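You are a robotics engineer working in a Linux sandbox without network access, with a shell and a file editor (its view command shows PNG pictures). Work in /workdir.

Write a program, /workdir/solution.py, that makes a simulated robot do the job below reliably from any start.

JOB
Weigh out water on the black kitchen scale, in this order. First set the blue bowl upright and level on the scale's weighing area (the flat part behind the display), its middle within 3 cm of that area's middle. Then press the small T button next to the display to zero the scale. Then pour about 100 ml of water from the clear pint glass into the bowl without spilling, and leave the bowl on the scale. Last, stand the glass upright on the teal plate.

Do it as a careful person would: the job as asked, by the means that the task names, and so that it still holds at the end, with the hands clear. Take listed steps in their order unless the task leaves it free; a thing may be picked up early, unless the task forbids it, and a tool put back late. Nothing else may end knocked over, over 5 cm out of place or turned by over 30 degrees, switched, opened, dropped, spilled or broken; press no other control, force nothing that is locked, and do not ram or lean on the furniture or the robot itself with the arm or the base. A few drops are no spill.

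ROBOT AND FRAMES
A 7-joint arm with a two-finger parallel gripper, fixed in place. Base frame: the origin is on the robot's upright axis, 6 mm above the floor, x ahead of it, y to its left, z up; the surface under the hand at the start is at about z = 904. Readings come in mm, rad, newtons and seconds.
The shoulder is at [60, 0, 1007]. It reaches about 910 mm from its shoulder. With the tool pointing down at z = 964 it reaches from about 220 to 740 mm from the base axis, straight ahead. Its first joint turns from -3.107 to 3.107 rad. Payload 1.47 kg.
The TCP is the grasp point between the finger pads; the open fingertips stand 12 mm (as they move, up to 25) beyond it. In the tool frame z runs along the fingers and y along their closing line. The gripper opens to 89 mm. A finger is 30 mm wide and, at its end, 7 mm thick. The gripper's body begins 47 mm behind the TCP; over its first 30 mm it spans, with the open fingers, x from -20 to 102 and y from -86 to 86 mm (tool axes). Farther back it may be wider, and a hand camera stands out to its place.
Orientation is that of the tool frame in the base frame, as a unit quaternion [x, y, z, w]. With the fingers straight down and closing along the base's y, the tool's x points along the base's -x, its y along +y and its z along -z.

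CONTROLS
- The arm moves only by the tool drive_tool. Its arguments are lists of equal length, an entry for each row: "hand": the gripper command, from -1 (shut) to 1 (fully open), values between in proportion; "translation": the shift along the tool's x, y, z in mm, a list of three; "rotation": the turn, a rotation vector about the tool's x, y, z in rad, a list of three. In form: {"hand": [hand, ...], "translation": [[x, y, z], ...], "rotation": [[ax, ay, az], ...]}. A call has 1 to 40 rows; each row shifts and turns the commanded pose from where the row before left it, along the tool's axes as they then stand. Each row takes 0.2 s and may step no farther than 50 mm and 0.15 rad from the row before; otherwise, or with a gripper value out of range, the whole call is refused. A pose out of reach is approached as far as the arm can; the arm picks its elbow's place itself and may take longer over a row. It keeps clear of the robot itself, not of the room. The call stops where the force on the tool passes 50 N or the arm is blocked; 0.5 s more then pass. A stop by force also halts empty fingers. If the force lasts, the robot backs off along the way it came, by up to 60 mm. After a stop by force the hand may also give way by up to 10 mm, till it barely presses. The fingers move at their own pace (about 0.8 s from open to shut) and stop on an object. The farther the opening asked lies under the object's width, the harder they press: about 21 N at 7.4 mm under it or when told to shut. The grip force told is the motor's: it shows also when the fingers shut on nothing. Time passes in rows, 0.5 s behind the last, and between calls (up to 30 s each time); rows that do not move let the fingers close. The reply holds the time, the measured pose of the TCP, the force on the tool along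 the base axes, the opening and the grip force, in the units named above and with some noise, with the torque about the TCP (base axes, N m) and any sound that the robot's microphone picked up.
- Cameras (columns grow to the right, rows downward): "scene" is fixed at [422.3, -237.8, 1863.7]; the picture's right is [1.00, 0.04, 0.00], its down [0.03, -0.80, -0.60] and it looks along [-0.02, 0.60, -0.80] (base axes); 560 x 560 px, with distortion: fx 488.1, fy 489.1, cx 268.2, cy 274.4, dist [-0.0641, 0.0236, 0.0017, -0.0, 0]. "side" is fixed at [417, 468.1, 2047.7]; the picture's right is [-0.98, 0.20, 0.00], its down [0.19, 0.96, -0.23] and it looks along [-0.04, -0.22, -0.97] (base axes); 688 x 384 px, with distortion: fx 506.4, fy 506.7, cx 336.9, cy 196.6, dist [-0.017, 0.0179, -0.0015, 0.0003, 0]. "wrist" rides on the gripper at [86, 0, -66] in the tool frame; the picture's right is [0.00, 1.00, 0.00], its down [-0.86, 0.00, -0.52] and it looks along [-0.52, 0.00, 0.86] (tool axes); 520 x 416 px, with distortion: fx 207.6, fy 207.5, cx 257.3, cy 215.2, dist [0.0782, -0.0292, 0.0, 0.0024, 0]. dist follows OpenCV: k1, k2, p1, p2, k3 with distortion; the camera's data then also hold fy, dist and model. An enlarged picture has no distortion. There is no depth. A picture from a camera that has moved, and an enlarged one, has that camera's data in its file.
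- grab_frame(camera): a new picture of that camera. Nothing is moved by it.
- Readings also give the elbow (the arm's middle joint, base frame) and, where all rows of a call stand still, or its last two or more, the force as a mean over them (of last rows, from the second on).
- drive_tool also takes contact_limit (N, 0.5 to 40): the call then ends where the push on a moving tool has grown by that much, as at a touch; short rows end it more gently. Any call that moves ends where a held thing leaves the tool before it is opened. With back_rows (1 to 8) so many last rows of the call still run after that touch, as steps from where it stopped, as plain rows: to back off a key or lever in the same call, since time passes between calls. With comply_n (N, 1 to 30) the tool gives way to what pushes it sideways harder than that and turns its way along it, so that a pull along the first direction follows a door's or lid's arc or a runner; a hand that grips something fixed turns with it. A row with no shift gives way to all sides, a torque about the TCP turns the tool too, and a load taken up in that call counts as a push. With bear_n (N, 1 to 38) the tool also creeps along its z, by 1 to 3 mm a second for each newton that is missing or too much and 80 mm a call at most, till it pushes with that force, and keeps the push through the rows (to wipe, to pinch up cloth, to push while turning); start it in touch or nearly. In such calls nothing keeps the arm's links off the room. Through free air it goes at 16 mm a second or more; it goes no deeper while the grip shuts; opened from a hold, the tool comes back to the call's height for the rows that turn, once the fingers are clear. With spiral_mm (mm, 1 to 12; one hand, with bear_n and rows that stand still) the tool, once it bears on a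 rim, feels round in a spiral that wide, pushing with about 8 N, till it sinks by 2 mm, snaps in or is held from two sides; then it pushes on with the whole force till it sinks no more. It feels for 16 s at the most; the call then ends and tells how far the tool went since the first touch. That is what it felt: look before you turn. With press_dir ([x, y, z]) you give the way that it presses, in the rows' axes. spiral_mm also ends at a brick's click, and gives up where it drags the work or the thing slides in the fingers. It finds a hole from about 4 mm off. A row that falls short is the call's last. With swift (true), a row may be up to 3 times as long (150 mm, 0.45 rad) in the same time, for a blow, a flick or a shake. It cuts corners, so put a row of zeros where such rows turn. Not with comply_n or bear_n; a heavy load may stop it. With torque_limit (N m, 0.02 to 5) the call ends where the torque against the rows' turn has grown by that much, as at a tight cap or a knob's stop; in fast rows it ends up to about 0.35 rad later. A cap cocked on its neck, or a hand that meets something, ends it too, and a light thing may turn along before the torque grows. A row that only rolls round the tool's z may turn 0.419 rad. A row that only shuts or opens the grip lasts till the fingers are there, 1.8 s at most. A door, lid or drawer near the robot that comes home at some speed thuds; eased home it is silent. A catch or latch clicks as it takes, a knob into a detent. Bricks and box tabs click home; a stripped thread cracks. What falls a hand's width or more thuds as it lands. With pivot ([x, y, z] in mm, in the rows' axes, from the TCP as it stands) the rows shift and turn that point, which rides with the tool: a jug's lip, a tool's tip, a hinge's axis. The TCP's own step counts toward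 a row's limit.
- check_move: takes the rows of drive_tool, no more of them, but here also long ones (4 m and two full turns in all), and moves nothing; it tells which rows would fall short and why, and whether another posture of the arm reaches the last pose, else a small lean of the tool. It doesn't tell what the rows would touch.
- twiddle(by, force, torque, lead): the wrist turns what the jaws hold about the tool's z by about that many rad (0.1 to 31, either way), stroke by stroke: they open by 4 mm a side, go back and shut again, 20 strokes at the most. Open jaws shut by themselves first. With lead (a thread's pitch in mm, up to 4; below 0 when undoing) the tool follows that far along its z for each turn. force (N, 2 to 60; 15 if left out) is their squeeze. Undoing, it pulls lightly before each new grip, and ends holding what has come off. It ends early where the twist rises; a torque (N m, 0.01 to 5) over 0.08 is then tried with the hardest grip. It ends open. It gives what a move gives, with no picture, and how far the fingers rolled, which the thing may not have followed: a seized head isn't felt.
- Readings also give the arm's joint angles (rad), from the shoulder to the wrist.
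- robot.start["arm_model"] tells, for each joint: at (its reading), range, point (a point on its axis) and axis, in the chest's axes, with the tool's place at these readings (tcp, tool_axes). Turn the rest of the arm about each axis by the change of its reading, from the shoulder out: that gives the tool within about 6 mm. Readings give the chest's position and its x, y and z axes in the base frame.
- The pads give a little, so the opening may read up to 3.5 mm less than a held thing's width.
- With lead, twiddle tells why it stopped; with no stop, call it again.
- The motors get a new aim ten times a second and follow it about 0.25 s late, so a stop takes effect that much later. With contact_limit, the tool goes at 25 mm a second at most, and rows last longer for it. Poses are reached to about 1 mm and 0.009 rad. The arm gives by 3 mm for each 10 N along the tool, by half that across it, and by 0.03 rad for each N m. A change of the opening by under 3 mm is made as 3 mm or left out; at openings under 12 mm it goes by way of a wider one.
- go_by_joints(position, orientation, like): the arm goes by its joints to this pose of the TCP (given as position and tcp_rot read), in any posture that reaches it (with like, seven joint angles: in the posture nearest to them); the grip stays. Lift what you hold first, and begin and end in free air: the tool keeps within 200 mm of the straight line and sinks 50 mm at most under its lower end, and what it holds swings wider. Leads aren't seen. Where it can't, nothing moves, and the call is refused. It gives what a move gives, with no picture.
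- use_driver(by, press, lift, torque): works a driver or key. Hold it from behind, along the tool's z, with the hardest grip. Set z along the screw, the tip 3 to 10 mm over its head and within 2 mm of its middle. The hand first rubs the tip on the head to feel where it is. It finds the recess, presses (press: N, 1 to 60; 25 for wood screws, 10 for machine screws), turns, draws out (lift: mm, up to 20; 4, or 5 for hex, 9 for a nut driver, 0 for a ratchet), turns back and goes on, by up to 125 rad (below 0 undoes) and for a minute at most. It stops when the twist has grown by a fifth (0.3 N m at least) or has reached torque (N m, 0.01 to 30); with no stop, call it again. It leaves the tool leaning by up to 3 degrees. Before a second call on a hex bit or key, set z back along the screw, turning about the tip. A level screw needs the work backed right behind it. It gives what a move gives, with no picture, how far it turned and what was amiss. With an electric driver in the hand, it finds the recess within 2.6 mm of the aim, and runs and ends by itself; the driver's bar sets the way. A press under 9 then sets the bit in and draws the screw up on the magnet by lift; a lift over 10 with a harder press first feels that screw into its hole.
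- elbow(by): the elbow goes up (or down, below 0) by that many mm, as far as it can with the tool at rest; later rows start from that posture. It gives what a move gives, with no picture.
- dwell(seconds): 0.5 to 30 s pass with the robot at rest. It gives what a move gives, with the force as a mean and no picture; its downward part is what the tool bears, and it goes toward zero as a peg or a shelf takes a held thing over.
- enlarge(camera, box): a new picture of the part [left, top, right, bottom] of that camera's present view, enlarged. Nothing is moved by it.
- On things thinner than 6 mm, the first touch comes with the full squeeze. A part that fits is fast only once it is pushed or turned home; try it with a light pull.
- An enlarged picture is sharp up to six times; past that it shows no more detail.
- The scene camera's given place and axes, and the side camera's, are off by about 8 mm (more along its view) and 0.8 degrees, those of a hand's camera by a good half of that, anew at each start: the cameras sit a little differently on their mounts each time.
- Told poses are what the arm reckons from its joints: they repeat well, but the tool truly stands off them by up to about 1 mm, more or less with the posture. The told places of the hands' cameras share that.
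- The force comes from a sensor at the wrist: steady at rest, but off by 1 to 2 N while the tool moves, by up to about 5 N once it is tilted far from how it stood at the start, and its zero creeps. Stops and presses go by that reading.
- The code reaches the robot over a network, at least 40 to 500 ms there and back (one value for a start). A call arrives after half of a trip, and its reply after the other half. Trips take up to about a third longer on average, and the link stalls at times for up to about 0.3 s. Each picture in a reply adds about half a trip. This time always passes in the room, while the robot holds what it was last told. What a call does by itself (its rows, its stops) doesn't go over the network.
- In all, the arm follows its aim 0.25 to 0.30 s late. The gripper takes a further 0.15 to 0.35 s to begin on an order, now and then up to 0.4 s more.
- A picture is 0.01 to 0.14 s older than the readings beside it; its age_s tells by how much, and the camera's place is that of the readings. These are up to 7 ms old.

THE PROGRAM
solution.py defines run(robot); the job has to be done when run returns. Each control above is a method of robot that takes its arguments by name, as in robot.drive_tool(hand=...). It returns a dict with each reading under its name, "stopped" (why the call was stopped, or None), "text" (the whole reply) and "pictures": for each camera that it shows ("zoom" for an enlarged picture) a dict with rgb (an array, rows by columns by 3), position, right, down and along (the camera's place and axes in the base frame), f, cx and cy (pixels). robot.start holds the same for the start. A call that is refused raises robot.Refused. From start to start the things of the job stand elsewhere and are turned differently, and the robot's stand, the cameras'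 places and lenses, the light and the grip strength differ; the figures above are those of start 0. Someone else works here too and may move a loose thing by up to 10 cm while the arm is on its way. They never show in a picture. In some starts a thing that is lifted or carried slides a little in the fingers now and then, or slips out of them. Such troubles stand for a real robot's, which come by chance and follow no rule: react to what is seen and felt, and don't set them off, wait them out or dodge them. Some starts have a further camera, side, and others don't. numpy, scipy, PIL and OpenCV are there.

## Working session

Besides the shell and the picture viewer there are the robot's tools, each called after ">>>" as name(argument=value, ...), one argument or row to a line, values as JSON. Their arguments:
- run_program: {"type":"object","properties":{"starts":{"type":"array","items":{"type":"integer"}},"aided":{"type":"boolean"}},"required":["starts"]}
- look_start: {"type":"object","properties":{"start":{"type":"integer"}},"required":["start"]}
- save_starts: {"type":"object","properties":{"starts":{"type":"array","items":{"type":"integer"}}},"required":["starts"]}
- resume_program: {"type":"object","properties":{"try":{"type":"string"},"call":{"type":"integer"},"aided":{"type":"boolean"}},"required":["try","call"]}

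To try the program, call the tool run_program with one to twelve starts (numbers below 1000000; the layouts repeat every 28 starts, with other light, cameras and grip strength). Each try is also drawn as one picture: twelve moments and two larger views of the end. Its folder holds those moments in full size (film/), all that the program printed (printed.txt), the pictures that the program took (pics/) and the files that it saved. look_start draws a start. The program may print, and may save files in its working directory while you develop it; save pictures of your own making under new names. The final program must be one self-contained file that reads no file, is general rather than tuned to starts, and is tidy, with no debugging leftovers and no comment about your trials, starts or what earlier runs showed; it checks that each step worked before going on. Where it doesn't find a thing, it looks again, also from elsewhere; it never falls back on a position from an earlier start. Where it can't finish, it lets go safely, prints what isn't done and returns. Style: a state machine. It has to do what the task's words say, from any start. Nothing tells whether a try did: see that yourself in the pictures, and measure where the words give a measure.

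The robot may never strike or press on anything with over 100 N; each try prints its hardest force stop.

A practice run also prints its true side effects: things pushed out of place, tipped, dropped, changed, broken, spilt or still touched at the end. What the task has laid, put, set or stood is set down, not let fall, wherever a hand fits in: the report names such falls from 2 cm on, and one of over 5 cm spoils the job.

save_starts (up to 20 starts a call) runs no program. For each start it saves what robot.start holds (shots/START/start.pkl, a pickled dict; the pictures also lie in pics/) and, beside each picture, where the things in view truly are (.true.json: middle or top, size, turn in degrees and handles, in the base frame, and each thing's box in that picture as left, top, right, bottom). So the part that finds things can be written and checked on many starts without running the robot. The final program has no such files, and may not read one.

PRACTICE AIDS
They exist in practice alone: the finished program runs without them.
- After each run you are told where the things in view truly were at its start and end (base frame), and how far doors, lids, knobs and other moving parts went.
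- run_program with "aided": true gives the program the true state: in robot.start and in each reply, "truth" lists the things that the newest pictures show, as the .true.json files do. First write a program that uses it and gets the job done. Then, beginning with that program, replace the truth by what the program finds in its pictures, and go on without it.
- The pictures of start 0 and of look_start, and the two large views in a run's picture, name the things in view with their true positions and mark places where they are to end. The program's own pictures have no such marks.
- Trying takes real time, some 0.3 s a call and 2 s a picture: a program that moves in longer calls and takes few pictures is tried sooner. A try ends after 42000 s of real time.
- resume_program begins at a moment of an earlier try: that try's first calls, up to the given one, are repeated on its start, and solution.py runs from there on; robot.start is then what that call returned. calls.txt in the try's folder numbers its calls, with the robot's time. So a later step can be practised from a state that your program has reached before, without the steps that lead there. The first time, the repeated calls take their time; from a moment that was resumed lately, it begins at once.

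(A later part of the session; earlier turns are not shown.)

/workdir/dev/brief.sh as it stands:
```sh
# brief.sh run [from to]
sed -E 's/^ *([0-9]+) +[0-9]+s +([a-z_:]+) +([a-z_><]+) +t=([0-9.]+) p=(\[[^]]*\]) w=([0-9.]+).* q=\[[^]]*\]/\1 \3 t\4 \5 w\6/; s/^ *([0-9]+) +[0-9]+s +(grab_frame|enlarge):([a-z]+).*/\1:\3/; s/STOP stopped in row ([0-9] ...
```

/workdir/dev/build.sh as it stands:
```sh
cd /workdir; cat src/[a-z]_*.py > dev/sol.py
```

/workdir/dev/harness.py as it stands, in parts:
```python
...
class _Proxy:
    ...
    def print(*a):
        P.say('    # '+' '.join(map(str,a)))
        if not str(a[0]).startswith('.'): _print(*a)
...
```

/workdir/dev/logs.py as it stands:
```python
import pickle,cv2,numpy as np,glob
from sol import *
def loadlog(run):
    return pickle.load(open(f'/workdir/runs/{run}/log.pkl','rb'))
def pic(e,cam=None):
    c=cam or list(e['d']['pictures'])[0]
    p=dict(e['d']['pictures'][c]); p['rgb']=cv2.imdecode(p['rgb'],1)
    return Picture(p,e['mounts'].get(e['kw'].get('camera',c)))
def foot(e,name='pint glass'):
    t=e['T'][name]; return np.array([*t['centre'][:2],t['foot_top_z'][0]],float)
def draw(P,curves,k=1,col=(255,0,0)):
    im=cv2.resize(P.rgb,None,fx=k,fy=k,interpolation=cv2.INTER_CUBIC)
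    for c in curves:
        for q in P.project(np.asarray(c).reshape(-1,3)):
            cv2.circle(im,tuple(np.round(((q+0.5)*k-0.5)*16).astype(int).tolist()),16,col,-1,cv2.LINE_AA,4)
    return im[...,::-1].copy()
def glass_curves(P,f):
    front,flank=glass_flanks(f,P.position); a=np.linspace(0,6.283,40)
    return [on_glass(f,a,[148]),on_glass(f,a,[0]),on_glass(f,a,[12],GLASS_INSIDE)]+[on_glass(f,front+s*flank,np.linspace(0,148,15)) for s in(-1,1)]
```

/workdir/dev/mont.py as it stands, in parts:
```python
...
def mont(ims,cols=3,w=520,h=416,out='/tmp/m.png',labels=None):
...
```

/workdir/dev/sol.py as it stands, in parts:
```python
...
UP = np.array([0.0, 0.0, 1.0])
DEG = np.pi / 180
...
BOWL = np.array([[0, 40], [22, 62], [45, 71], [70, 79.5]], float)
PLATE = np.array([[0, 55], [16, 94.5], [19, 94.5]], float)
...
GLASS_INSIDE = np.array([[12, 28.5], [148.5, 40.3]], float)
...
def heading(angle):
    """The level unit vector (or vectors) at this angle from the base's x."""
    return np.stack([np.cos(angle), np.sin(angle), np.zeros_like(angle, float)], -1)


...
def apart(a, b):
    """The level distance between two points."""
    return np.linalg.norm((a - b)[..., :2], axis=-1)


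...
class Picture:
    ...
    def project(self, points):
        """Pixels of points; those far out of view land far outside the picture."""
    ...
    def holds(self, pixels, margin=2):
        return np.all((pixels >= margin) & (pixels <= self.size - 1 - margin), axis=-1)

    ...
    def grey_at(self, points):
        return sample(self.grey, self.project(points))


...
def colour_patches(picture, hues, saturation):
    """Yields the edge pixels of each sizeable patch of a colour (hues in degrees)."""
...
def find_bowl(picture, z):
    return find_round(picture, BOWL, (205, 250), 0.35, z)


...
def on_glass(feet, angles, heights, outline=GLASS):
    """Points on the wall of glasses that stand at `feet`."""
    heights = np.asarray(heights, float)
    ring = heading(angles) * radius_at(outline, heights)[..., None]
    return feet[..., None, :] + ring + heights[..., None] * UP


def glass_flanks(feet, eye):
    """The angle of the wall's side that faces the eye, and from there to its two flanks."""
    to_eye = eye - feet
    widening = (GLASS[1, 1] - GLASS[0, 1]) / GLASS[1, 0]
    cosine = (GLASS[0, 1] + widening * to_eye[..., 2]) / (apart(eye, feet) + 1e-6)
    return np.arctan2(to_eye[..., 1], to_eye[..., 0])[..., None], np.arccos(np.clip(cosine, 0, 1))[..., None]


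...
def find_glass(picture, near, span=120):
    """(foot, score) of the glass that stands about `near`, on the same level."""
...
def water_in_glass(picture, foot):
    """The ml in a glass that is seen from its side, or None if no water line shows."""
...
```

```bash
cd /workdir && cat src/f_arm.py src/g_eyes.py src/b_scale.py src/b_zread.py; cat dev/mont.py; ls runs
```

```text
# ---------------------------------------------------------------- the arm

ROW_TIME = 0.2
FULL_OPENING = 89.0
SHUT_TIP = 25.0                 # from the TCP to the shut fingertips
FROM_ABOVE = np.array([0.0, 0.0, 0.0, 1.6, 0.0, 1.3, -1.2])      # joint angles, facing straight ahead
FROM_THE_SIDE = np.array([-0.4, 0.2, 0.0, 2.0, 1.9, 1.2, -2.0])
MAST = np.array([-98.0, 177.0, 0.0])                             # the pole on the robot's own stand


class Linkage:
    """The arm's kinematics, from the model that the robot tells."""

    def __init__(self, start):
        model, chest = start["arm_model"], np.array(start["chest position"])
        self.zero, self.limits = np.array(model["at"]), np.array(model["range"]) + [0.12, -0.12]
        self.limits[3] = 0.45, 2.85     # the elbow neither stretched nor folded up
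        self.points, self.directions = np.array(model["point"]) + chest, unit(np.array(model["axis"]))
        self.tcp, self.tool = np.array(model["tcp"]) + chest, np.array(model["tool_axes"]).T
        self.shoulder = self.points[0]

    def bearing(self, point):
        return np.arctan2(*(point - self.shoulder)[1::-1])

    def chain(self, angles):
        """The tool's pose, and a point and the direction of each joint's axis."""
        axes, shift, points, directions = np.eye(3), np.zeros(3), [], []
        steps = turn(self.directions * (angles - self.zero)[:, None])
        for point, direction, step in zip(self.points, self.directions, steps):
            points.append(axes @ point + shift)
            directions.append(axes @ direction)
            shift, axes = shift + axes @ (point - step @ point), axes @ step
        return (axes @ self.tcp + shift, axes @ self.tool), np.array(points), np.array(directions)

    def solve(self, pose, posture):
        """Joint angles for a pose, elbow up and near this posture; None if out of reach."""
        angles = posture + np.eye(7)[0] * self.bearing(pose[0])
        ease = np.array([1, 1, 0.05, 1, 1, 1, 1])
        for _ in range(40):
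            (position, axes), points, directions = self.chain(angles)
            miss = np.concatenate([(pose[0] - position) / 300, axes @ turn_between(axes, pose[1])])
            if np.linalg.norm(miss) < 2e-3:
                return angles if apart(points[2:4], MAST).min() > 135 else None
            slopes = np.vstack([np.cross(directions, position - points).T / 300, directions.T]) * ease
            step = ease * (slopes.T @ np.linalg.solve(slopes @ slopes.T + 1e-3 * np.eye(6), miss))
            angles = np.clip(angles + step * min(1, 0.4 / np.abs(step).max()), *self.limits.T)
        return None

    def balls(self, angles):
        """Balls (x, y, z, radius) that cover the wrist and the forearm."""
        (position, axes), points, directions = self.chain(angles)
        elbow, wrist = points[3], points[5]
        middles = [wrist + side * directions[5] for side in (-45, 0, 45)]
        middles += [(wrist + position - 200 * axes[:, 2]) / 2]
        forearm = np.linspace(wrist, elbow, 6)[1:]
        return np.vstack([np.column_stack([middles, [52] * 4]), np.column_stack([forearm, [70] * 5])])


def hand_balls(pose, opening):
    """Balls (x, y, z, radius) that cover the fingers, the gripper and its camera."""
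    tip, half = SHUT_TIP - 13 * (opening / FULL_OPENING) ** 2, opening / 2
    balls = [(86, 0, -70, 24), (60, 0, -100, 18), (0, 0, -160, 42), (0, 0, -200, 45), (0, 0, -245, 47)]
    for side in (-1, 1):
        balls += [(x, side * (half + 5), tip - back, 7) for x in (-8, 8) for back in (7, 20, 33, 46)]
        balls += [(0, side * (half + 18), tip - 58, 16), (0, side * (half + 29), tip - 78, 16)]
        balls += [(x, side * 32, -74, 22) for x in (-15, 15)]
        balls += [(0, side * 16, z, 39) for z in (-95, -125)]
    balls = np.array(balls, float)
    return np.column_stack([pose[0] + balls[:, :3] @ pose[1].T, balls[:, 3]])


def glass_balls(pose, grip_height):
    """Points (x, y, z, 0) on the wall of the glass in the hand."""
    angles, heights = np.meshgrid(np.arange(0, 360, 30) * DEG, np.linspace(*GLASS[:, 0], 12))
    wall = on_glass(-UP * grip_height, angles.ravel(), heights.ravel())
    return np.column_stack([pose[0] + wall[:, ::-1] @ pose[1].T, np.zeros(len(wall))])


def gap_to_round(balls, foot, outline):
    """The least room between any of the balls and a round thing."""
    heights = np.linspace(0, outline[-1, 0], 15)
    aside = np.maximum(apart(balls[:, :3], foot)[:, None] - radius_at(outline, heights), 0)
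    return np.min(np.hypot(aside, balls[:, 2:3] - foot[2] - heights) - balls[:, 3:])


def gap_to_scale(balls, scale):
    local = (balls[:, :3] - scale.at(SCALE_MIDDLE)) @ scale.axes
    outside = np.maximum(np.column_stack([np.abs(local[:, :2]) - SCALE_HALF, local[:, 2]]), 0)
    return np.min(np.linalg.norm(outside, axis=1) - balls[:, 3])


def shifted(pose, by):
    return pose[0] + by, pose[1]


def raised_to(pose, z):
    return shifted(pose, UP * max(0.0, z - pose[0][2]))


def backed(pose, by):
    return shifted(pose, -by * pose[1][:, 2])


def between(a, b, shares):
    twist = turn_between(a[1], b[1])
    return [(a[0] + s * (b[0] - a[0]), a[1] @ turn(s * twist)) for s in shares]


class Arm:
    """Moves in base-frame poses, and keeps the newest readings."""

    def __init__(self, robot):
        self.robot, self.linkage, self.hand = robot, Linkage(robot.start), 1.0
        self.note(robot.start)

    def note(self, reply):
        self.pose = np.array(reply["position"], float), Rotation.from_quat(reply["tcp_rot"]).as_matrix()
        self.angles, self.opening = np.array(reply["joint angles"]), reply["gripper_width"]
        self.force = np.array(reply.get("mean force", reply["wrist_force"]), float)
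        return reply["stopped"]

    def rows(self, poses):
        steps = list(zip([self.pose, *poses], poses))
        return {"hand": [self.hand] * len(steps),
                "translation": [(a[1].T @ (b[0] - a[0])).tolist() for a, b in steps],
                "rotation": [turn_between(a[1], b[1]).tolist() for a, b in steps]}

    def follow(self, poses, touch=None):
        """Goes through the poses, one a row.  With `touch` (N), tells whether a touch ended it."""
        options = {"contact_limit": touch} if touch else {}
        for first in range(0, len(poses), 40):
            stopped = self.note(self.robot.drive_tool(**self.rows(poses[first:first + 40]), **options))
            if stopped and touch and "as much as was asked" in stopped:
                return True
            if stopped:
                raise Trouble(stopped)
        position, axes = poses[-1]
        if np.linalg.norm(self.pose[0] - position) > 12 or np.linalg.norm(turn_between(self.pose[1], axes)) > 0.06:
            raise Trouble("the hand fell short of its aim")
        return False

    def line(self, pose, speed, rate):
        """Poses along a straight line that start and end softly (speed in mm/s, rate in rad/s)."""
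        seconds = max(np.linalg.norm(pose[0] - self.pose[0]) / speed,
                      np.linalg.norm(turn_between(self.pose[1], pose[1])) / rate)
        pace = np.concatenate([[0.3, 0.7], np.ones(max(0, int(np.ceil(seconds / ROW_TIME)) - 2)), [0.7, 0.3]])
        return between(self.pose, pose, np.cumsum(pace) / pace.sum())

    def move(self, pose, speed=200.0, rate=0.65, touch=None):
        return self.follow(self.line(pose, speed, rate), touch)

    def swing(self, pose, angles):
        """Goes by the joints, in free air."""
        try:
            stopped = self.note(self.robot.go_by_joints(
                position=pose[0].tolist(), orientation=Rotation.from_matrix(pose[1]).as_quat().tolist(),
                like=angles.tolist()))
        except self.robot.Refused:
            lowest = min(self.pose[0][2], pose[0][2])
            count = int(np.abs(angles - self.angles).sum() / 0.06) + 2
            way = [self.linkage.chain(a)[0] for a in np.linspace(self.angles, angles, count)]
            stopped = self.follow([raised_to(p, lowest) for p in way] + [pose])
        if stopped:
            raise Trouble(stopped)

    def set_opening(self, opening, wait=True):
        self.hand = float(np.clip(2 * opening / FULL_OPENING - 1, -1, 1))
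        if wait:
            self.follow([self.pose] * 3)

    def rest(self, seconds):
        self.note(self.robot.dwell(seconds=seconds))


# ---------------------------------------------------------------- the cameras

MOUNT_DOUBT = {"wrist": np.array([4.0] * 3 + [0.5 * DEG] * 3), "fixed": np.array([8.0, 8.0, 15.0] + [0.8 * DEG] * 3)}


def view_of_marks(picture, rough):
    """(picture, points on the scale's top, their pixels) for a roughly known scale, or None."""
    found = measure_scale(picture, rough.pan[2]) if picture else None
    if not found or np.cos(found[0].yaw - rough.yaw) < 0.5:
        return None
    scale, pixels = found
    logo = logo_pixel(picture, scale)
    if logo is None:
        return picture, DISPLAY_CORNERS, pixels
    return picture, np.vstack([DISPLAY_CORNERS, LOGO]), np.vstack([pixels, logo])


def mark_misses(view, mount, scale):
    """By how many mm the marks of a view (picture, points, pixels) miss those of the scale."""
    picture, points, pixels = view
    picture = picture.remounted(mount)
    return ((picture.project(scale.at(points)) - pixels) * picture.pixel_size(scale.pan)).ravel()


class Eyes:
    """Takes pictures, and corrects them for how each camera truly sits on its mount."""

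    def __init__(self, robot):
        self.robot = robot
        self.first = dict(robot.start["pictures"])
        self.fixed = [name for name in self.first if name != "wrist"]
        self.mounts = {}

    def take(self, camera):
        data = self.robot.grab_frame(camera=camera)["pictures"][camera]
        return Picture(data, self.mounts.get(camera))

    def take_all(self):
        return [self.take(camera) for camera in (*self.fixed, "wrist")]

    def trusted(self):
        """The cameras whose mounts are known, the wrist's first."""
        return list(self.mounts)

    def close_up(self, camera, points, margin, whole=None):
        """An enlarged picture of these points and `margin` mm around; None if out of view."""
        if whole is None:
            whole = self.take(camera) if camera == "wrist" else Picture(self.first[camera], self.mounts.get(camera))
        pixels = whole.project(points)
        if not whole.holds(pixels).all():
            return None
        margin /= whole.pixel_size(points[0])
        box = np.clip([pixels.min(axis=0) - margin, pixels.max(axis=0) + margin], 0, whole.size)
        data = self.robot.enlarge(camera=camera, box=box.round().astype(int).ravel().tolist())["pictures"]["zoom"]
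        return Picture(data, self.mounts.get(camera))

    def fit_wrist(self, views, scale):
        """Finds the wrist camera's mount and the scale's place from views of its marks."""
        if len(views) < 3:
            raise Trouble("the scale's display is not seen clearly")

        def misses(x):
            seen = [mark_misses(view, x[:6], Scale(x[6:9], x[9])) for view in views]
            return np.concatenate([*seen, 0.3 * x[:6] / MOUNT_DOUBT["wrist"]])
        fit = least_squares(misses, [*np.zeros(6), *scale.pan, scale.yaw], x_scale="jac")
        if np.abs(fit.fun).max() > 3:
            raise Trouble("the views of the scale do not agree")
        self.mounts["wrist"] = fit.x[:6]
        return Scale(fit.x[6:9], fit.x[9])

    def fit_fixed(self, camera, view, scale):
        """Finds a fixed camera's mount from its view of the scale, whose place is known."""
        fit = least_squares(lambda x: np.concatenate([mark_misses(view, x, scale), 0.3 * x / MOUNT_DOUBT["fixed"]]),
                            np.zeros(6), x_scale="jac")
        if np.abs(fit.fun).max() < 1.5:
            self.mounts[camera] = fit.x


# ---------------------------------------------------------------- seeing the scale

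CORNER_SIGNS = np.array([[-1, 1], [1, 1], [1, -1], [-1, -1]])
DISPLAY_CORNERS = DISPLAY + np.column_stack([CORNER_SIGNS * DISPLAY_HALF, np.zeros(4)])


def bright_oblongs(picture, z):
    """Yields (middle, turn) of bright patches at the height z that have the display's size."""
    for level in 40 * 1.17 ** np.arange(12):
        mask = (picture.grey > level).astype(np.uint8)
        for contour in cv2.findContours(mask, cv2.RETR_LIST, cv2.CHAIN_APPROX_SIMPLE)[0]:
            hull = cv2.convexHull(contour)
            if cv2.contourArea(hull) < 50:
                continue
            flat = picture.on_level(hull, z)[:, :2].astype(np.float32)
            middle, (long, short), angle = cv2.minAreaRect(flat)
            if long < short:
                long, short, angle = short, long, angle + 90
            middle = np.array([*middle, z])
            if (50 < long < 70 and 17 < short < 31 and within_reach(middle)
                    and cv2.contourArea(flat) > 0.8 * long * short):
                yield middle, angle * DEG


def mark_contrast(picture, scale, mark):
    """How far a small white mark stands out from the dark top around it."""
    patch = picture.grey_at(scale.at(mark + grid(np.arange(-12, 13), np.arange(-12, 13))))
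    patch = cv2.GaussianBlur(patch, (0, 0), 1.5)
    return float(patch[5:-5, 5:-5].max() - max(np.median(patch[0]), np.median(patch[-1])))


def find_scale(picture, z):
    """The scale whose top is at the height z, by its display, button and logo; or None."""
    strip = grid(np.arange(-40, 41), np.arange(-19, 20))
    beyond = np.max(np.abs(strip[..., :2]) - DISPLAY_HALF, axis=-1)
    border, around = (beyond < -1) & (beyond > -4), beyond > 2
    best, best_score = None, 0.85
    for middle, angle in bright_oblongs(picture, z):
        for yaw in (angle, angle + np.pi):
            scale = Scale.from_display(middle, yaw)
            pixels = picture.project(scale.at(DISPLAY + strip))
            patch = sample(picture.grey, pixels)
            bright, dark = np.median(patch[border]), np.median(patch[around])
            red, green, blue = (np.median(sample(picture.rgb[..., c], pixels[border])) for c in range(3))
            if bright < 1.25 * dark or green < (red + blue) / 2 or min(red, blue) < 0.7 * green:
                continue
            shape = likeness(patch[border | around], border[border | around].astype(float))
            marks = [np.clip(mark_contrast(picture, scale, m) / (bright - dark), 0, 0.3)
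                     for m in (BUTTON, LOGO)]
            if shape > 0.7 and shape + sum(marks) > best_score:
                best, best_score = scale, shape + sum(marks)
    return best


def display_corners(picture, scale):
    """The pixels of the display's four corners, from its edges; None if they are not clear."""
    across = np.arange(-3, 3.01, 0.1)
    lines = []
    for a, b in zip(DISPLAY_CORNERS, np.roll(DISPLAY_CORNERS, -1, axis=0)):
        out = unit((a + b) / 2 - DISPLAY)
        share = np.linspace(0.08, 0.92, 40)
        points = a + share[:, None, None] * (b - a) + across[:, None] * out
        fall = -ndimage.gaussian_filter1d(picture.grey_at(scale.at(points)), 3, axis=1, order=1)
        offset = across[np.argmax(fall, axis=1)]
        ends = least_squares(lambda e: e[0] + (e[1] - e[0]) * share - offset,
                             [np.median(offset)] * 2, loss="cauchy", f_scale=0.2)
        if np.mean(np.abs(ends.fun) < 0.5) < 0.5:
            return None
        lines.append(np.cross(a + out * ends.x[0] + UP, b + out * ends.x[1] + UP))
    corners = np.cross(np.roll(lines, 1, axis=0), lines)
    pixels = picture.project(scale.at(corners / corners[:, 2:] - UP))
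    return pixels if picture.holds(pixels).all() else None


def logo_pixel(picture, scale):
    """The pixel of the middle of the logo at the back of the scale, or None."""
    points = scale.at(LOGO + grid(np.arange(-32, 32, 0.25), np.arange(-14, 14, 0.25)))
    if not picture.holds(picture.project(points)).all():
        return None
    patch = cv2.morphologyEx(picture.grey_at(points), cv2.MORPH_TOPHAT, np.ones((45, 45), np.uint8))
    weight = np.maximum(patch - 0.35 * patch.max(), 0)
    if patch.max() < 25 or weight[[0, -1]].any() or weight[:, [0, -1]].any():
        return None
    return picture.project(np.tensordot(weight, points, 2) / weight.sum())


def measure_scale(picture, z):
    """The scale and the pixels of its display's corners, or None."""
    scale = find_scale(picture, z)
    pixels = display_corners(picture, scale) if scale else None
    if pixels is None:
        return None
    corners = picture.on_level(pixels, z)
    along = CORNER_SIGNS[:, 0] @ corners
    return Scale.from_display(corners.mean(axis=0), np.arctan2(along[1], along[0])), pixels


# ---------------------------------------------------------------- reading the display

DIGIT_ROWS = (
    "..++++-....-+++.....+##+-....+##+-......-#+...+++++++...-###+..-++###++..-+##++....++++-..",
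    ".+#####-..+##-+....######+..######+.....###-..######+..+#####+.-#######-.###+##+..######..",
    "-##-.+##..#++#+...-##-.-##.-#+..-##....+###+..##.......##-.-++......-##.-##..-##.--+..--+.",
    "-##...##..-.+##-...--..-##......-##...-#+++-..##......-++...........##-.-##-.-##-+#+..-##+",
    "+##...##+...+##-.......+##....--##+...++.+#+.-#####+..-#+-#++-.....+##...+##++#+.+##..-##+",
    "+##...##+...-##-......+##-....####...+#-.+#+.-###+###.+#######....-##-....#####-.-##+-+##+",
    "+##...##+...-##-.....+##-.....-+###--#+..+#+..--..-##++##-.-##+...+##....##+--##-.+######+",
    "-##...##-...+##-....###-.........##++##++###+......##+-##...##+...##+...+##...###..----##+",
    ".##-.-##-...-##-...+##.....-##...##++########-+-...##+-##-..##+..-##-...+##...###.--..-##-",
    ".+#+-+##..--+##+---##+----.-##+++##-.....+#+.+##--+##-.###-+##-..+##....-##+.-##--##+-##+.",
    ".-#####-.-########+#######-.-#####+......+#+..+#####+..-#####+...+##.....-#####+..+#####-.",
    "...+++....---------+++++++....-+--.......---...-+++.....--+--....---.......-+--....-++-...",
)
DIGITS = np.hsplit(np.array([[".-+#".index(c) for c in row] for row in DIGIT_ROWS], np.float32), 10)
TYPE_SIZES = {1: 85.0, 2: 85.0, 3: 79.3}    # by the count of digits, on a display 240 px wide


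def read_digit(ink, left, top, width, height):
    """The digit in this cell of the display, or None if none fits clearly."""
    cell = grid((np.arange(9) + 0.5) * width / 9 + left, (np.arange(12) + 0.5) * height / 12 + top)[..., :2]
    looks = [sample(ink, cell - 0.5 + shift) for shift in itertools.product((-1.5, 0, 1.5), repeat=2)]
    fits = np.array([max(likeness(look, digit) for look in looks) for digit in DIGITS])
    second, first = np.sort(fits)[-2:]
    return int(np.argmax(fits)) if first > 0.82 and first > second + 0.03 else None


def read_display(picture, corners):
    """The grams that the display shows, or None."""
    frame = np.float32([[0, 0], [240, 0], [240, 96], [0, 96]]) - 0.5
    flat = cv2.warpPerspective(picture.grey, cv2.getPerspectiveTransform(np.float32(corners), frame), (240, 96))
    flat = cv2.GaussianBlur(flat, (0, 0), 1)
    ink = 1 - flat / (cv2.morphologyEx(flat, cv2.MORPH_CLOSE, np.ones((25, 25))) + 1e-3)
    ink = cv2.GaussianBlur(ink / np.maximum(cv2.dilate(ink, np.ones((11, 11))), 0.25), (0, 0), 1.5)
    for count, size in TYPE_SIZES.items():
        pitch, space = 0.556 * size, 0.278 * size
        left = 120 - (count * pitch + space + 0.611 * size) / 2
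        right = left + count * pitch
        blanks = ink[20:70, int(left) - 14:int(left)], ink[20:70, int(right) + 2:int(right + space) - 2]
        digits = [read_digit(ink, left + i * pitch, 48 - 0.47 * size, pitch, 0.74 * size) for i in range(count)]
        if None not in digits and max(blank.mean() for blank in blanks) < 0.3:
            return int("".join(map(str, digits)))
    return None


import sys,cv2,numpy as np
def mont(ims,cols=3,w=520,h=416,out='/tmp/m.png',labels=None):
    T=[]
    for i,im in enumerate(ims):
        s=min(w/im.shape[1],h/im.shape[0]); r=cv2.resize(im,None,fx=s,fy=s,interpolation=cv2.INTER_AREA if s<1 else cv2.INTER_CUBIC)
        if r.ndim==2: r=np.dstack([r]*3)
        t=np.zeros((h,w,3),np.uint8); t[:r.shape[0],:r.shape[1]]=r[:h,:w]
        if labels: cv2.putText(t,str(labels[i]),(3,14),0,0.45,(0,255,255),1)
        T.append(t)
    while len(T)%cols: T.append(np.zeros((h,w,3),np.uint8))
    cv2.imwrite(out,np.vstack([np.hstack(T[i:i+cols]) for i in range(0,len(T),cols)]))
if __name__=='__main__':
    cols,w,h=map(int,sys.argv[1:4]); F=sys.argv[4:]
    mont([cv2.imread(f) for f in F],cols,w,h,labels=[f.split('/')[-1] for f in F])
003_start0
004_start8
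005_start8
006_start6
007_start6
008_start19
009_start19
010_start5
010_start6
011_start1
011_start10
011_start11
011_start2
011_start3
011_start4
011_start7
011_start9
012_start10
012_start13
012_start14
012_start15
012_start16
012_start17
012_start18
012_start25
```

```bash
cd /workdir && sed -n 180,207p src/h_job.py; sh dev/brief.sh 012_start14 20 75; sh dev/brief.sh 012_start25 60 100
```

```text
        """Looks with the wrist camera where a thing is thought to be; tells whether it was seen."""
        height, distance, lean = VIEWS[name]
        for aside in (15, 60, -30):
            self.face(self.places[name] + UP * height, distance, lean, aside, aside + 80)
            if self.spot(name, self.eyes.take("wrist")):
                return True
        return False

    def locate(self, name):
        """Finds a thing with the empty hand: where it was, or else by a look round the counter."""
        if name in self.places and self.look_closely(name):
            return
        for bearing in (None, 0, -45, -80, 40, 75):
            if bearing is not None:
                self.face(self.linkage.shoulder * [1, 1, 0] + 580 * heading(bearing * DEG) + UP * self.counter, 400, 30)
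            if self.spot_roughly(name, self.eyes.take_all()) and self.look_closely(name):
                return
        self.places.pop(name, None)
        raise Trouble(f"the {name} is not to be seen upright anywhere")

    def has_moved(self, name, slack, cameras):
        """Looks again through the first of these cameras that shows the thing."""
        before, scale = self.places[name], self.scale
        seen = any(self.spot(name, self.eyes.take(camera)) for camera in cameras)
        if seen and apart(self.places[name], before) > slack:
            return True
        self.places[name], self.scale = before, scale
        return False
 20:scene 21:side 22:wrist  # .spot bowl True [-0.5 -0.3 0.6]  # .rough bowl True [-0.5 -0.3 0.6]  # .rough glass True [-13. -7. 0.6]  # .spot plate True [-1.7 -5.4 0.6]  # .rough plate True [-1.7 -5.4 0.6]
23 pick_bowl>locate>look_closely>face>travel_over t28.9 [305, 364, 1170] w88.9 24:wrist  # .spot bowl True [-1.4 -0.5 0.6]
25 pick_bowl t31.8 [264, 326, 1055] w35.7 26:wrist  # .spot bowl True [-0.6 -0.1 0.6]
27 pick_bowl>close_in t35.3 [271, 337, 1026] w35.7 28:wrist  # .spot bowl True [-2.2 -2.5 0.6]
29 pick_bowl>close_in t38.4 [275, 341, 1003] w35.7 30:wrist  # .spot bowl False False  # Trouble: the bowl is no longer before the hand.
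31 recover>back_off t41.4 [264, 327, 1055] w35.7
32 recover>rise t43.4 [264, 326, 1158] w35.7
33 check_bowl>locate>look_closely>face>travel_over t45.7 [482, 16, 1158] w35.7 34:wrist  # .spot glass True [-3.5 0. 0.6]
35 check_bowl>locate>look_closely>face>travel_over t49.1 [444, 258, 1158] w35.7 36:wrist  # .spot scale True [-0.2 -0. 0.6] 37:wrist 38:wrist 39:wrist 40:wrist  # .reading 0 41:wrist  # .spot bowl False False
42 pick_bowl>locate>look_closely>face>travel_over t54.7 [303, 363, 1171] w35.7 43:wrist  # .spot bowl True [-1.9 -0.5 0.6]
44 pick_bowl t58.4 [264, 327, 1054] w35.7 45:wrist  # .spot bowl True [-0.6 -0.1 0.6]
46 pick_bowl>close_in t61.9 [271, 336, 1027] w35.7 47:wrist  # .spot bowl True [-1.7 -2.6 0.6]
48 pick_bowl>close_in t65.1 [274, 341, 1002] w35.7 49:wrist  # .spot bowl False False  # Trouble: the bowl is no longer before the hand.
50 recover>back_off t68.2 [264, 327, 1055] w35.7
51 recover>rise t70.1 [265, 326, 1157] w35.7
52 check_bowl>locate>look_closely>face>travel_over t73.2 [492, 23, 1157] w35.7 53:wrist  # .spot glass True [-2.5 0.5 0.6]
54 check_bowl>locate>look_closely>face>travel_over t76.6 [444, 258, 1158] w35.7 55:wrist  # .spot scale True [-0. -0.1 0.6] 56:wrist 57:wrist 58:wrist 59:wrist  # .reading 0 60:wrist  # .spot bowl False False
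61 pick_bowl>locate>look_closely>face>travel_over t83.0 [305, 362, 1170] w35.7 62:wrist  # .spot bowl True [-1.6 -0.5 0.6]
63 pick_bowl t86.7 [264, 327, 1055] w35.7 64:wrist  # .spot bowl True [-0.8 -0. 0.6]
65 pick_bowl>close_in t90.2 [271, 336, 1027] w35.7 66:wrist  # .spot bowl True [-0.3 0.5 0.6]
67 pick_bowl>close_in t93.5 [276, 344, 1002] w35.7 68:wrist  # .spot bowl False False  # Trouble: the bowl is no longer before the hand.
69 recover>back_off t96.6 [263, 327, 1054] w35.7
70 recover>rise t98.6 [263, 327, 1158] w35.7
71 check_bowl>locate>look_closely>face>travel_over t100.8 [494, 23, 1158] w35.7 72:wrist  # .spot glass True [-3.5 0. 0.6]
73 check_bowl>locate>look_closely>face>travel_over t104.2 [444, 258, 1158] w35.7 74:wrist  # .spot scale True [-0. 0.4 0.6] 75:wrist
 60:wrist 61:wrist  # .reading 0
62 pick_glass>locate>look_closely>face>travel_over t89.1 [410, -325, 1180] w0.0 63:wrist  # .spot plate True [-2.5 2.5 0.4]
64 pick_glass>locate>look_closely>face>travel_over t94.5 [204, -15, 1170] w0.0 65:wrist  # .spot glass True [-2.5 1.5 0.4]
66 pick_glass>travel_over t99.3 [253, -196, 1170] w0.0
67 pick_glass t101.7 [253, -196, 1170] w88.8 68:wrist  # .spot glass True [-0.5 2.5 0.4]
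69 pick_glass t104.0 [253, -195, 1105] w88.8 70:wrist  # .spot glass True [-1. 1. 0.4]
71 pick_glass t106.2 [254, -196, 1050] w88.8 72:wrist  # .spot glass True [-2.5 0.5 0.4]
73 pick_glass t108.4 [253, -195, 990] w88.8 74:wrist 75:wrist  # Trouble: the water line is not seen.
76 recover>rise t111.2 [252, -195, 1171] w88.8
77 check_bowl>locate>look_closely>face>travel_over t115.6 [205, -16, 1171] w88.8 78:wrist  # .spot glass True [-0.5 3. 0.4]
79 check_bowl>locate>look_closely>face>travel_over t119.2 [422, -1, 1170] w88.8 80:wrist  # .spot scale True [-2. 2.8 0.4] 81:wrist 82:wrist 83:wrist 84:wrist  # .reading 0 85:wrist  # .spot bowl True [-3.3 1.6 0.4]
86 pick_glass>locate>look_closely>face>travel_over t123.9 [412, -327, 1180] w88.8 87:wrist  # .spot plate True [-2.6 2.7 0.4]
88 pick_glass>locate>look_closely>face>travel_over t128.7 [206, -15, 1170] w88.8 89:wrist  # .spot glass True [-0.5 3. 0.4]
90 pick_glass>travel_over t134.2 [256, -194, 1170] w88.8
91 pick_glass t135.5 [256, -194, 1170] w88.8 92:wrist  # .spot glass True [-1. 2.5 0.4]
93 pick_glass t137.8 [256, -195, 1105] w88.8 94:wrist  # .spot glass True [-0.5 1. 0.4]
95 pick_glass t140.0 [256, -195, 1051] w88.8 96:wrist  # .spot glass True [1. 1.5 0.4]
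97 pick_glass t142.3 [255, -195, 990] w88.8 98:wrist 99:wrist  # water 215.5 100:wrist  # .spot glass True [0. 1. 0.4]
```

```bash
cd /workdir/dev && sh build.sh && cat > /tmp/a.py <<'E'
import sys; sys.path.insert(0,'/workdir/dev')
from logs import *; from mont import mont
L=loadlog('012_start14'); ims=[];lab=[]
for i in (24,26,28,30):
    P=pic(L[i]); im=P.rgb[...,::-1].copy()
    for e in colour_patches(P,(205,250),0.35):
        for q in e.astype(int): im[q[1],q[0]]=(0,0,255)
    ims.append(im); lab.append(f'{i} {find_bowl(P,foot(L[i],"prep bowl")[2])[1]:.2f}')
L=loadlog('012_start25')
for i in (75,99):
    P=pic(L[i]); f=foot(L[i]); g,s=find_glass(P,f,12); print(g-f,s,water_in_glass(P,g))
    ims.append(draw(P,glass_curves(P,g))); lab.append(i)
mont(ims,3,620,500,labels=lab)
E
python3 /tmp/a.py
```

```text
[-1.5  0.   0. ] 0.526138034705208 None
[0.5 0.  0. ] 0.5165218718426816 215.49258708491897
```

View /tmp/m.png

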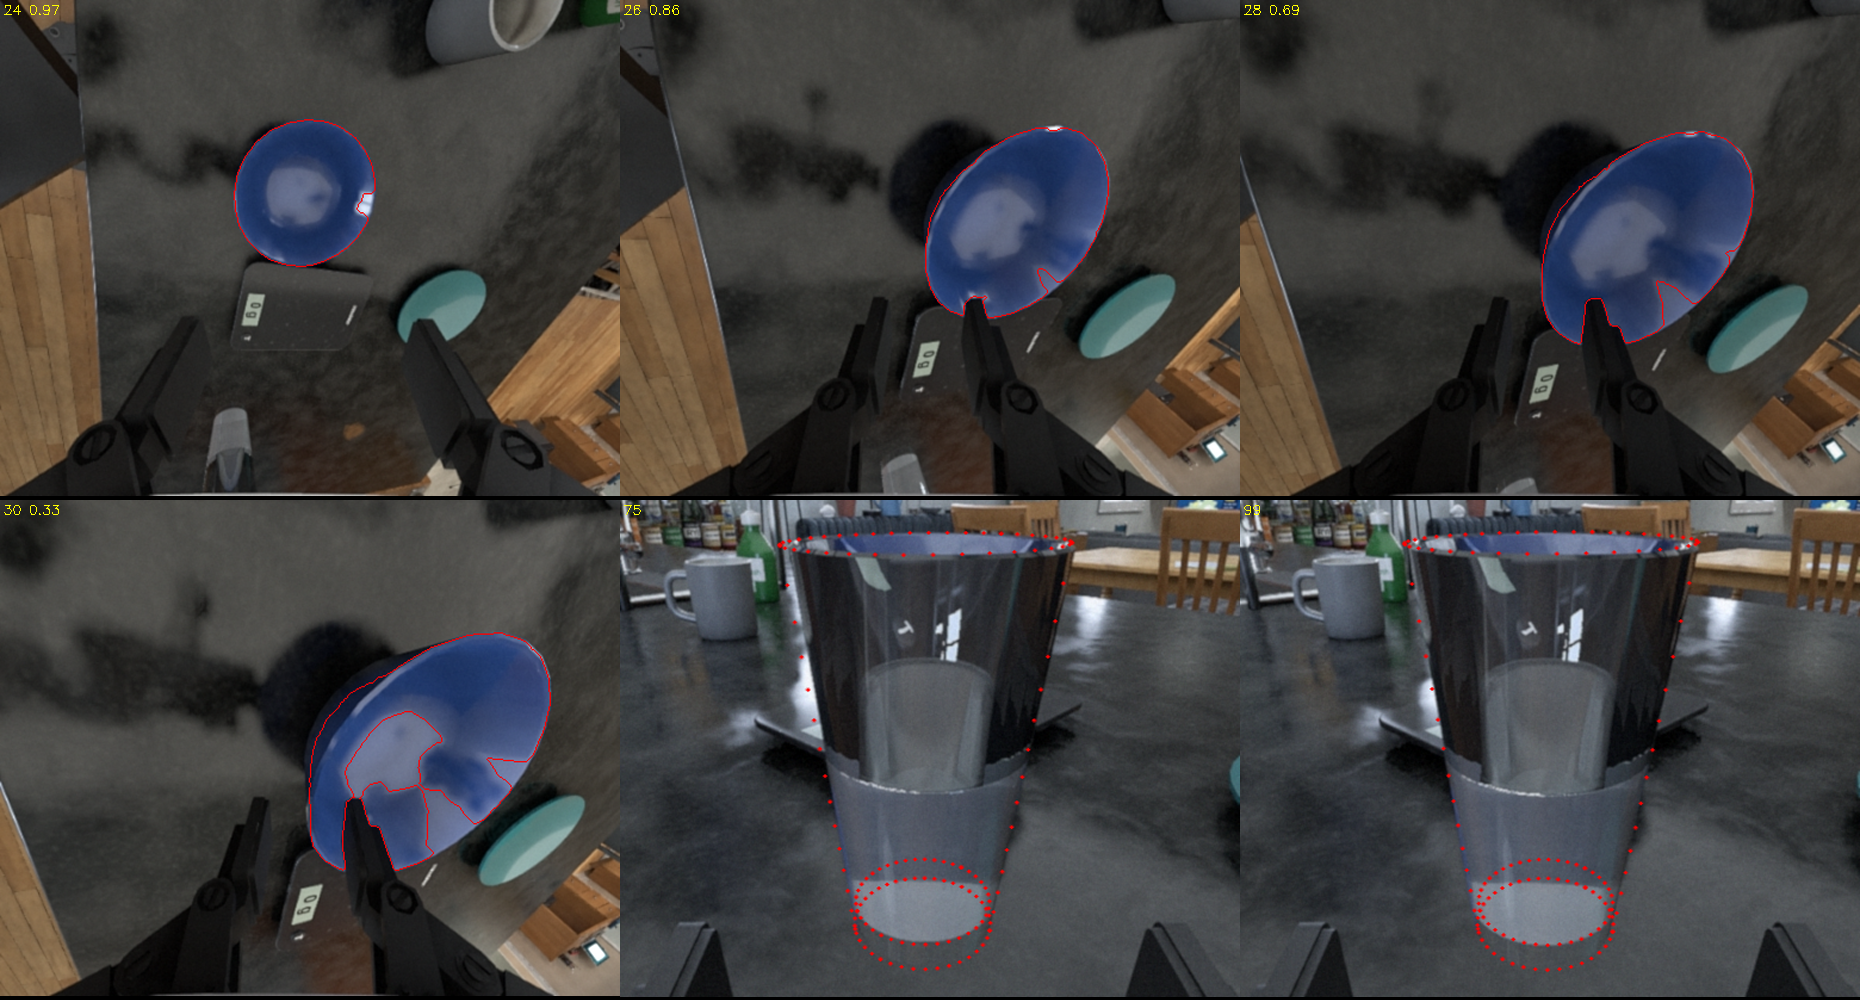

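```bash
cd /workdir/dev && cat > t_bowl.py <<'E'
import sys; sys.path.insert(0,'/workdir/dev')
from logs import *; import os
from multiprocessing import Pool
def one(run):
    out=[]
    L=loadlog(run)
    for i,e in enumerate(L):
        if e['name']!='grab_frame' or 'wrist' not in e['mounts']: continue
        P=pic(e)
        for name,fn,O in (('prep bowl',find_bowl,BOWL),('side plate',find_plate,PLATE)):
            if name not in e['T']: continue
            if name=='prep bowl' and 'place_bowl' in e['where']: continue
            f=foot(e,name); vis=P.holds(P.project(f+UP*O[-1,0]+O[-1,1]*heading(np.arange(12)*30*DEG))).mean()
            g,s=fn(P,f[2])
            out.append((run,i,name,e['kw']['camera'],e['where'],vis,s,np.nan if g is None else float(apart(g,f))))
    return out
if __name__=='__main__':
    R=[r for r in sorted(os.listdir('/workdir/runs')) if r>='011' and os.path.exists(f'/workdir/runs/{r}/log.pkl')]
    with Pool(os.cpu_count()) as p: A=sum(p.map(one,R),[])
    pickle.dump(A,open('/tmp/bowl.pkl','wb'))
    G=collections.defaultdict(list)
    for a in A: G[(a[2],a[3] if a[3]=='wrist' else a[3],a[4] if a[3]=='wrist' else '')].append(a)
    for k in sorted(G):
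        v=[a for a in G[k] if a[5]>0.7]; ok=[a for a in G[k] if a[6]>0.38]
        if not v: continue
        er=np.array([a[7] for a in ok] or [0])
        print(k,len(v),'seen',len(ok),'min s %.2f'%min(a[6] for a in v),'err med %.1f max %.1f'%(np.median(er),er.max()),[(a[0][4:],a[1]) for a in ok if a[7]>8][:4])
E
nproc; time python3 t_bowl.py
cat > /tmp/b.py <<'E'
import sys; sys.path.insert(0,'/workdir/dev')
from logs import *
L=loadlog('012_start25')
for i in (75,99):
    picture=pic(L[i]); f=foot(L[i]); ft,s=find_glass(picture,f,12)
    front, _ = glass_flanks(ft, picture.position)
    heights, angles = np.arange(0, 160, 0.1), np.linspace(-1.1, 1.1, 120)
    wall = picture.grey_at(on_glass(ft, front + angles, heights[:, None], GLASS_INSIDE))
    rise = 5 * ndimage.gaussian_filter1d(np.log(wall + 20), 5, axis=0, order=1)
    for sg in (1,-1):
        st=np.median(sg*rise,axis=1); pk=(st==ndimage.maximum_filter1d(st,15))&(st>0.012)
        print(i,sg,[(round(h,1),round(float(x),3)) for h,x in zip(heights[pk],st[pk])])
E
python3 /tmp/b.py
```

```text
2
('prep bowl', 'scene', '') 30 seen 28 min s 0.00 err med 2.2 max 4.1 []
('prep bowl', 'side', '') 38 seen 37 min s 0.19 err med 1.3 max 5.0 []
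('prep bowl', 'wrist', 'calibrate') 3 seen 8 min s 0.92 err med 2.8 max 4.3 []
('prep bowl', 'wrist', 'check_bowl') 9 seen 9 min s 0.97 err med 1.6 max 3.7 []
('prep bowl', 'wrist', 'check_bowl>locate>look_closely') 9 seen 10 min s 0.97 err med 1.7 max 3.6 []
('prep bowl', 'wrist', 'check_bowl>reading') 18 seen 18 min s 0.97 err med 1.6 max 3.7 []
('prep bowl', 'wrist', 'pick_bowl') 23 seen 23 min s 0.53 err med 0.8 max 4.5 []
('prep bowl', 'wrist', 'pick_bowl>close_in') 38 seen 35 min s 0.33 err med 1.1 max 3.3 []
('prep bowl', 'wrist', 'pick_bowl>locate>look_closely') 13 seen 13 min s 0.94 err med 1.4 max 2.8 []
('prep bowl', 'wrist', 'pick_glass') 27 seen 21 min s 0.00 err med 9.3 max 671.3 [('start1', 49), ('start1', 51), ('start1', 55), ('start2', 51)]
('prep bowl', 'wrist', 'pick_glass>close_in') 19 seen 19 min s 0.00 err med 22.4 max 651.9 [('start10', 76), ('start14', 152), ('start14', 154), ('start14', 156)]
('prep bowl', 'wrist', 'pick_glass>has_moved><genexpr>') 26 seen 27 min s 0.47 err med 8.1 max 34.1 [('start10', 70), ('start10', 72), ('start14', 148), ('start15', 69)]
('prep bowl', 'wrist', 'pick_glass>measure_water') 7 seen 4 min s 0.00 err med 24.7 max 26.1 [('start14', 150), ('start16', 91), ('start17', 74), ('start18', 75)]
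('prep bowl', 'wrist', 'place_glass>measure_slide') 8 seen 1 min s 0.11 err med 8.3 max 8.3 [('start25', 122)]
('prep bowl', 'wrist', 'place_glass>put_back>measure_slide') 2 seen 1 min s 0.28 err med 5.1 max 5.1 []
('prep bowl', 'wrist', 'pour>measure_slide') 6 seen 3 min s 0.00 err med 5.2 max 7.3 []
('prep bowl', 'wrist', 'tare') 14 seen 14 min s 0.69 err med 1.2 max 4.9 []
('prep bowl', 'wrist', 'tare>look_closely') 8 seen 8 min s 0.97 err med 1.6 max 3.5 []
('prep bowl', 'wrist', 'tare>reading') 30 seen 30 min s 0.97 err med 1.4 max 3.7 []
('prep bowl', 'wrist', 'weigh>reading') 15 seen 2 min s 0.11 err med 8.2 max 8.3 [('start25', 118), ('start25', 120)]
('side plate', 'scene', '') 31 seen 31 min s 0.50 err med 6.3 max 8.7 [('start4', 69), ('start4', 73)]
('side plate', 'side', '') 38 seen 37 min s 0.00 err med 5.7 max 10.3 [('start4', 70), ('start4', 74), ('start15', 103), ('start15', 106)]
('side plate', 'wrist', 'calibrate') 7 seen 8 min s 0.42 err med 6.6 max 10.9 [('start13', 22)]
('side plate', 'wrist', 'check_bowl') 14 seen 13 min s 0.33 err med 7.2 max 13.3 [('start13', 49), ('start15', 49), ('start25', 48), ('start25', 85)]
('side plate', 'wrist', 'check_bowl>locate>look_closely') 18 seen 19 min s 0.33 err med 7.1 max 13.5 [('start13', 44), ('start15', 44), ('start25', 43), ('start25', 80)]
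('side plate', 'wrist', 'check_bowl>reading') 28 seen 26 min s 0.33 err med 7.2 max 13.3 [('start13', 45), ('start13', 47), ('start15', 45), ('start15', 47)]
('side plate', 'wrist', 'check_glass') 8 seen 8 min s 0.67 err med 1.8 max 2.1 []
('side plate', 'wrist', 'check_glass>locate>look_closely') 8 seen 8 min s 0.78 err med 2.2 max 4.2 []
('side plate', 'wrist', 'pick_bowl') 13 seen 15 min s 0.58 err med 7.0 max 37.3 [('start1', 18), ('start2', 21), ('start3', 16), ('start3', 18)]
('side plate', 'wrist', 'pick_bowl>close_in') 23 seen 22 min s 0.00 err med 16.2 max 17.6 [('start10', 26), ('start10', 28), ('start14', 26), ('start14', 28)]
('side plate', 'wrist', 'pick_bowl>locate>look_closely') 12 seen 11 min s 0.28 err med 9.1 max 12.3 [('start13', 24), ('start14', 24), ('start14', 43), ('start14', 62)]
('side plate', 'wrist', 'pick_glass') 31 seen 28 min s 0.00 err med 7.2 max 130.6 [('start1', 49), ('start3', 49), ('start3', 55), ('start3', 62)]
('side plate', 'wrist', 'pick_glass>close_in') 21 seen 16 min s 0.00 err med 6.2 max 7.8 []
('side plate', 'wrist', 'pick_glass>has_moved><genexpr>') 29 seen 27 min s 0.00 err med 4.8 max 22.6 [('start10', 68), ('start10', 70), ('start18', 69), ('start18', 71)]
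('side plate', 'wrist', 'pick_glass>locate>look_closely') 14 seen 15 min s 0.67 err med 3.0 max 7.8 []
('side plate', 'wrist', 'pick_glass>measure_water') 6 seen 5 min s 0.00 err med 7.2 max 7.6 []
('side plate', 'wrist', 'place_bowl') 6 seen 0 min s 0.00 err med 0.0 max 0.0 []
('side plate', 'wrist', 'place_bowl>has_moved><genexpr>') 5 seen 0 min s 0.00 err med 0.0 max 0.0 []
('side plate', 'wrist', 'place_glass') 7 seen 7 min s 0.67 err med 1.6 max 2.5 []
('side plate', 'wrist', 'place_glass>measure_slide') 8 seen 2 min s 0.00 err med 70.0 max 137.6 [('start18', 101)]
('side plate', 'wrist', 'place_glass>put_back>measure_slide') 3 seen 0 min s 0.00 err med 0.0 max 0.0 []
('side plate', 'wrist', 'pour') 1 seen 1 min s 0.86 err med 7.7 max 7.7 []
('side plate', 'wrist', 'pour>has_moved><genexpr>') 1 seen 1 min s 0.69 err med 2.4 max 2.4 []
('side plate', 'wrist', 'pour>measure_slide') 6 seen 2 min s 0.00 err med 4.6 max 6.7 []
('side plate', 'wrist', 'tare') 13 seen 11 min s 0.25 err med 7.1 max 12.6 [('start3', 37), ('start4', 31), ('start4', 37), ('start7', 37)]
('side plate', 'wrist', 'tare>look_closely') 8 seen 6 min s 0.19 err med 6.9 max 10.7 [('start13', 58)]
('side plate', 'wrist', 'tare>reading') 30 seen 23 min s 0.00 err med 6.9 max 10.8 [('start3', 43), ('start4', 32), ('start4', 43), ('start7', 43)]
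('side plate', 'wrist', 'weigh>measure_slide') 1 seen 1 min s 0.69 err med 2.8 max 2.8 []
('side plate', 'wrist', 'weigh>reading') 15 seen 2 min s 0.00 err med 2.4 max 2.4 []
75 1 [(np.float64(13.3), 0.097), (np.float64(80.3), 0.035), (np.float64(147.2), 0.164), (np.float64(154.4), 0.043), (np.float64(156.6), 0.065)]
75 -1 [(np.float64(81.7), 0.025), (np.float64(88.6), 0.023), (np.float64(120.5), 0.015), (np.float64(151.9), 0.09)]
99 1 [(np.float64(11.5), 0.098), (np.float64(79.3), 0.039), (np.float64(147.0), 0.178), (np.float64(154.1), 0.045), (np.float64(156.3), 0.074)]
99 -1 [(np.float64(80.7), 0.065), (np.float64(87.3), 0.026), (np.float64(151.7), 0.1)]
real	0m43.972s
user	1m15.368s
sys	0m2.730s
```

```bash
cd /workdir/dev && cat > /tmp/c.py <<'E'
import sys; sys.path.insert(0,'/workdir/dev')
from logs import *; from mont import mont
ims=[];lab=[]
for run,i in (('012_start10',26),('012_start13',49),('012_start15',103),('012_start15',24),('012_start18',101),('012_start10',70)):
    L=loadlog(run); e=L[i]; P=pic(e); f=foot(e,'side plate'); print(e['T']['side plate'])
    a=np.arange(60)*6*DEG
    im=draw(P,[f+UP*19+94.5*heading(a)],3)
    for ed in colour_patches(P,(160,202),0.2):
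        for q in ed.astype(int): im[q[1]*3+1,q[0]*3+1]=(0,255,255)
    c=(P.project(f)*3).astype(int); x,y=np.clip(c-240,0,None)
    ims.append(im[y:y+480,x:x+480] if i!=101 else im); lab.append(f'{run} {i}')
mont(ims,3,560,560,labels=lab)
E
python3 /tmp/c.py
```

```text
{'name': 'side plate', 'centre': [491.0, 601.0, 913.0], 'size': [190.0, 181.0, 20.0], 'yaw': 106.0, 'tilt': 0, 'foot_top_z': [904.0, 923.0]}
{'name': 'side plate', 'centre': [574.0, -664.0, 911.0], 'size': [190.0, 181.0, 20.0], 'yaw': -131.0, 'tilt': 0, 'foot_top_z': [902.0, 921.0]}
{'name': 'side plate', 'centre': [664.0, -428.0, 911.0], 'size': [190.0, 181.0, 20.0], 'yaw': -86.0, 'tilt': 0, 'foot_top_z': [901.0, 921.0]}Traceback (most recent call last):
  File "/tmp/c.py", line 5, in <module>
    L=loadlog(run); e=L[i]; P=pic(e); f=foot(e,'side plate'); print(e['T']['side plate'])
                              ~~~^^^
  File "/workdir/dev/logs.py", line 6, in pic
    c=cam or list(e['d']['pictures'])[0]
             ~~~~~~~~~~~~~~~~~~~~~~~~^^^
IndexError: list index out of range
```

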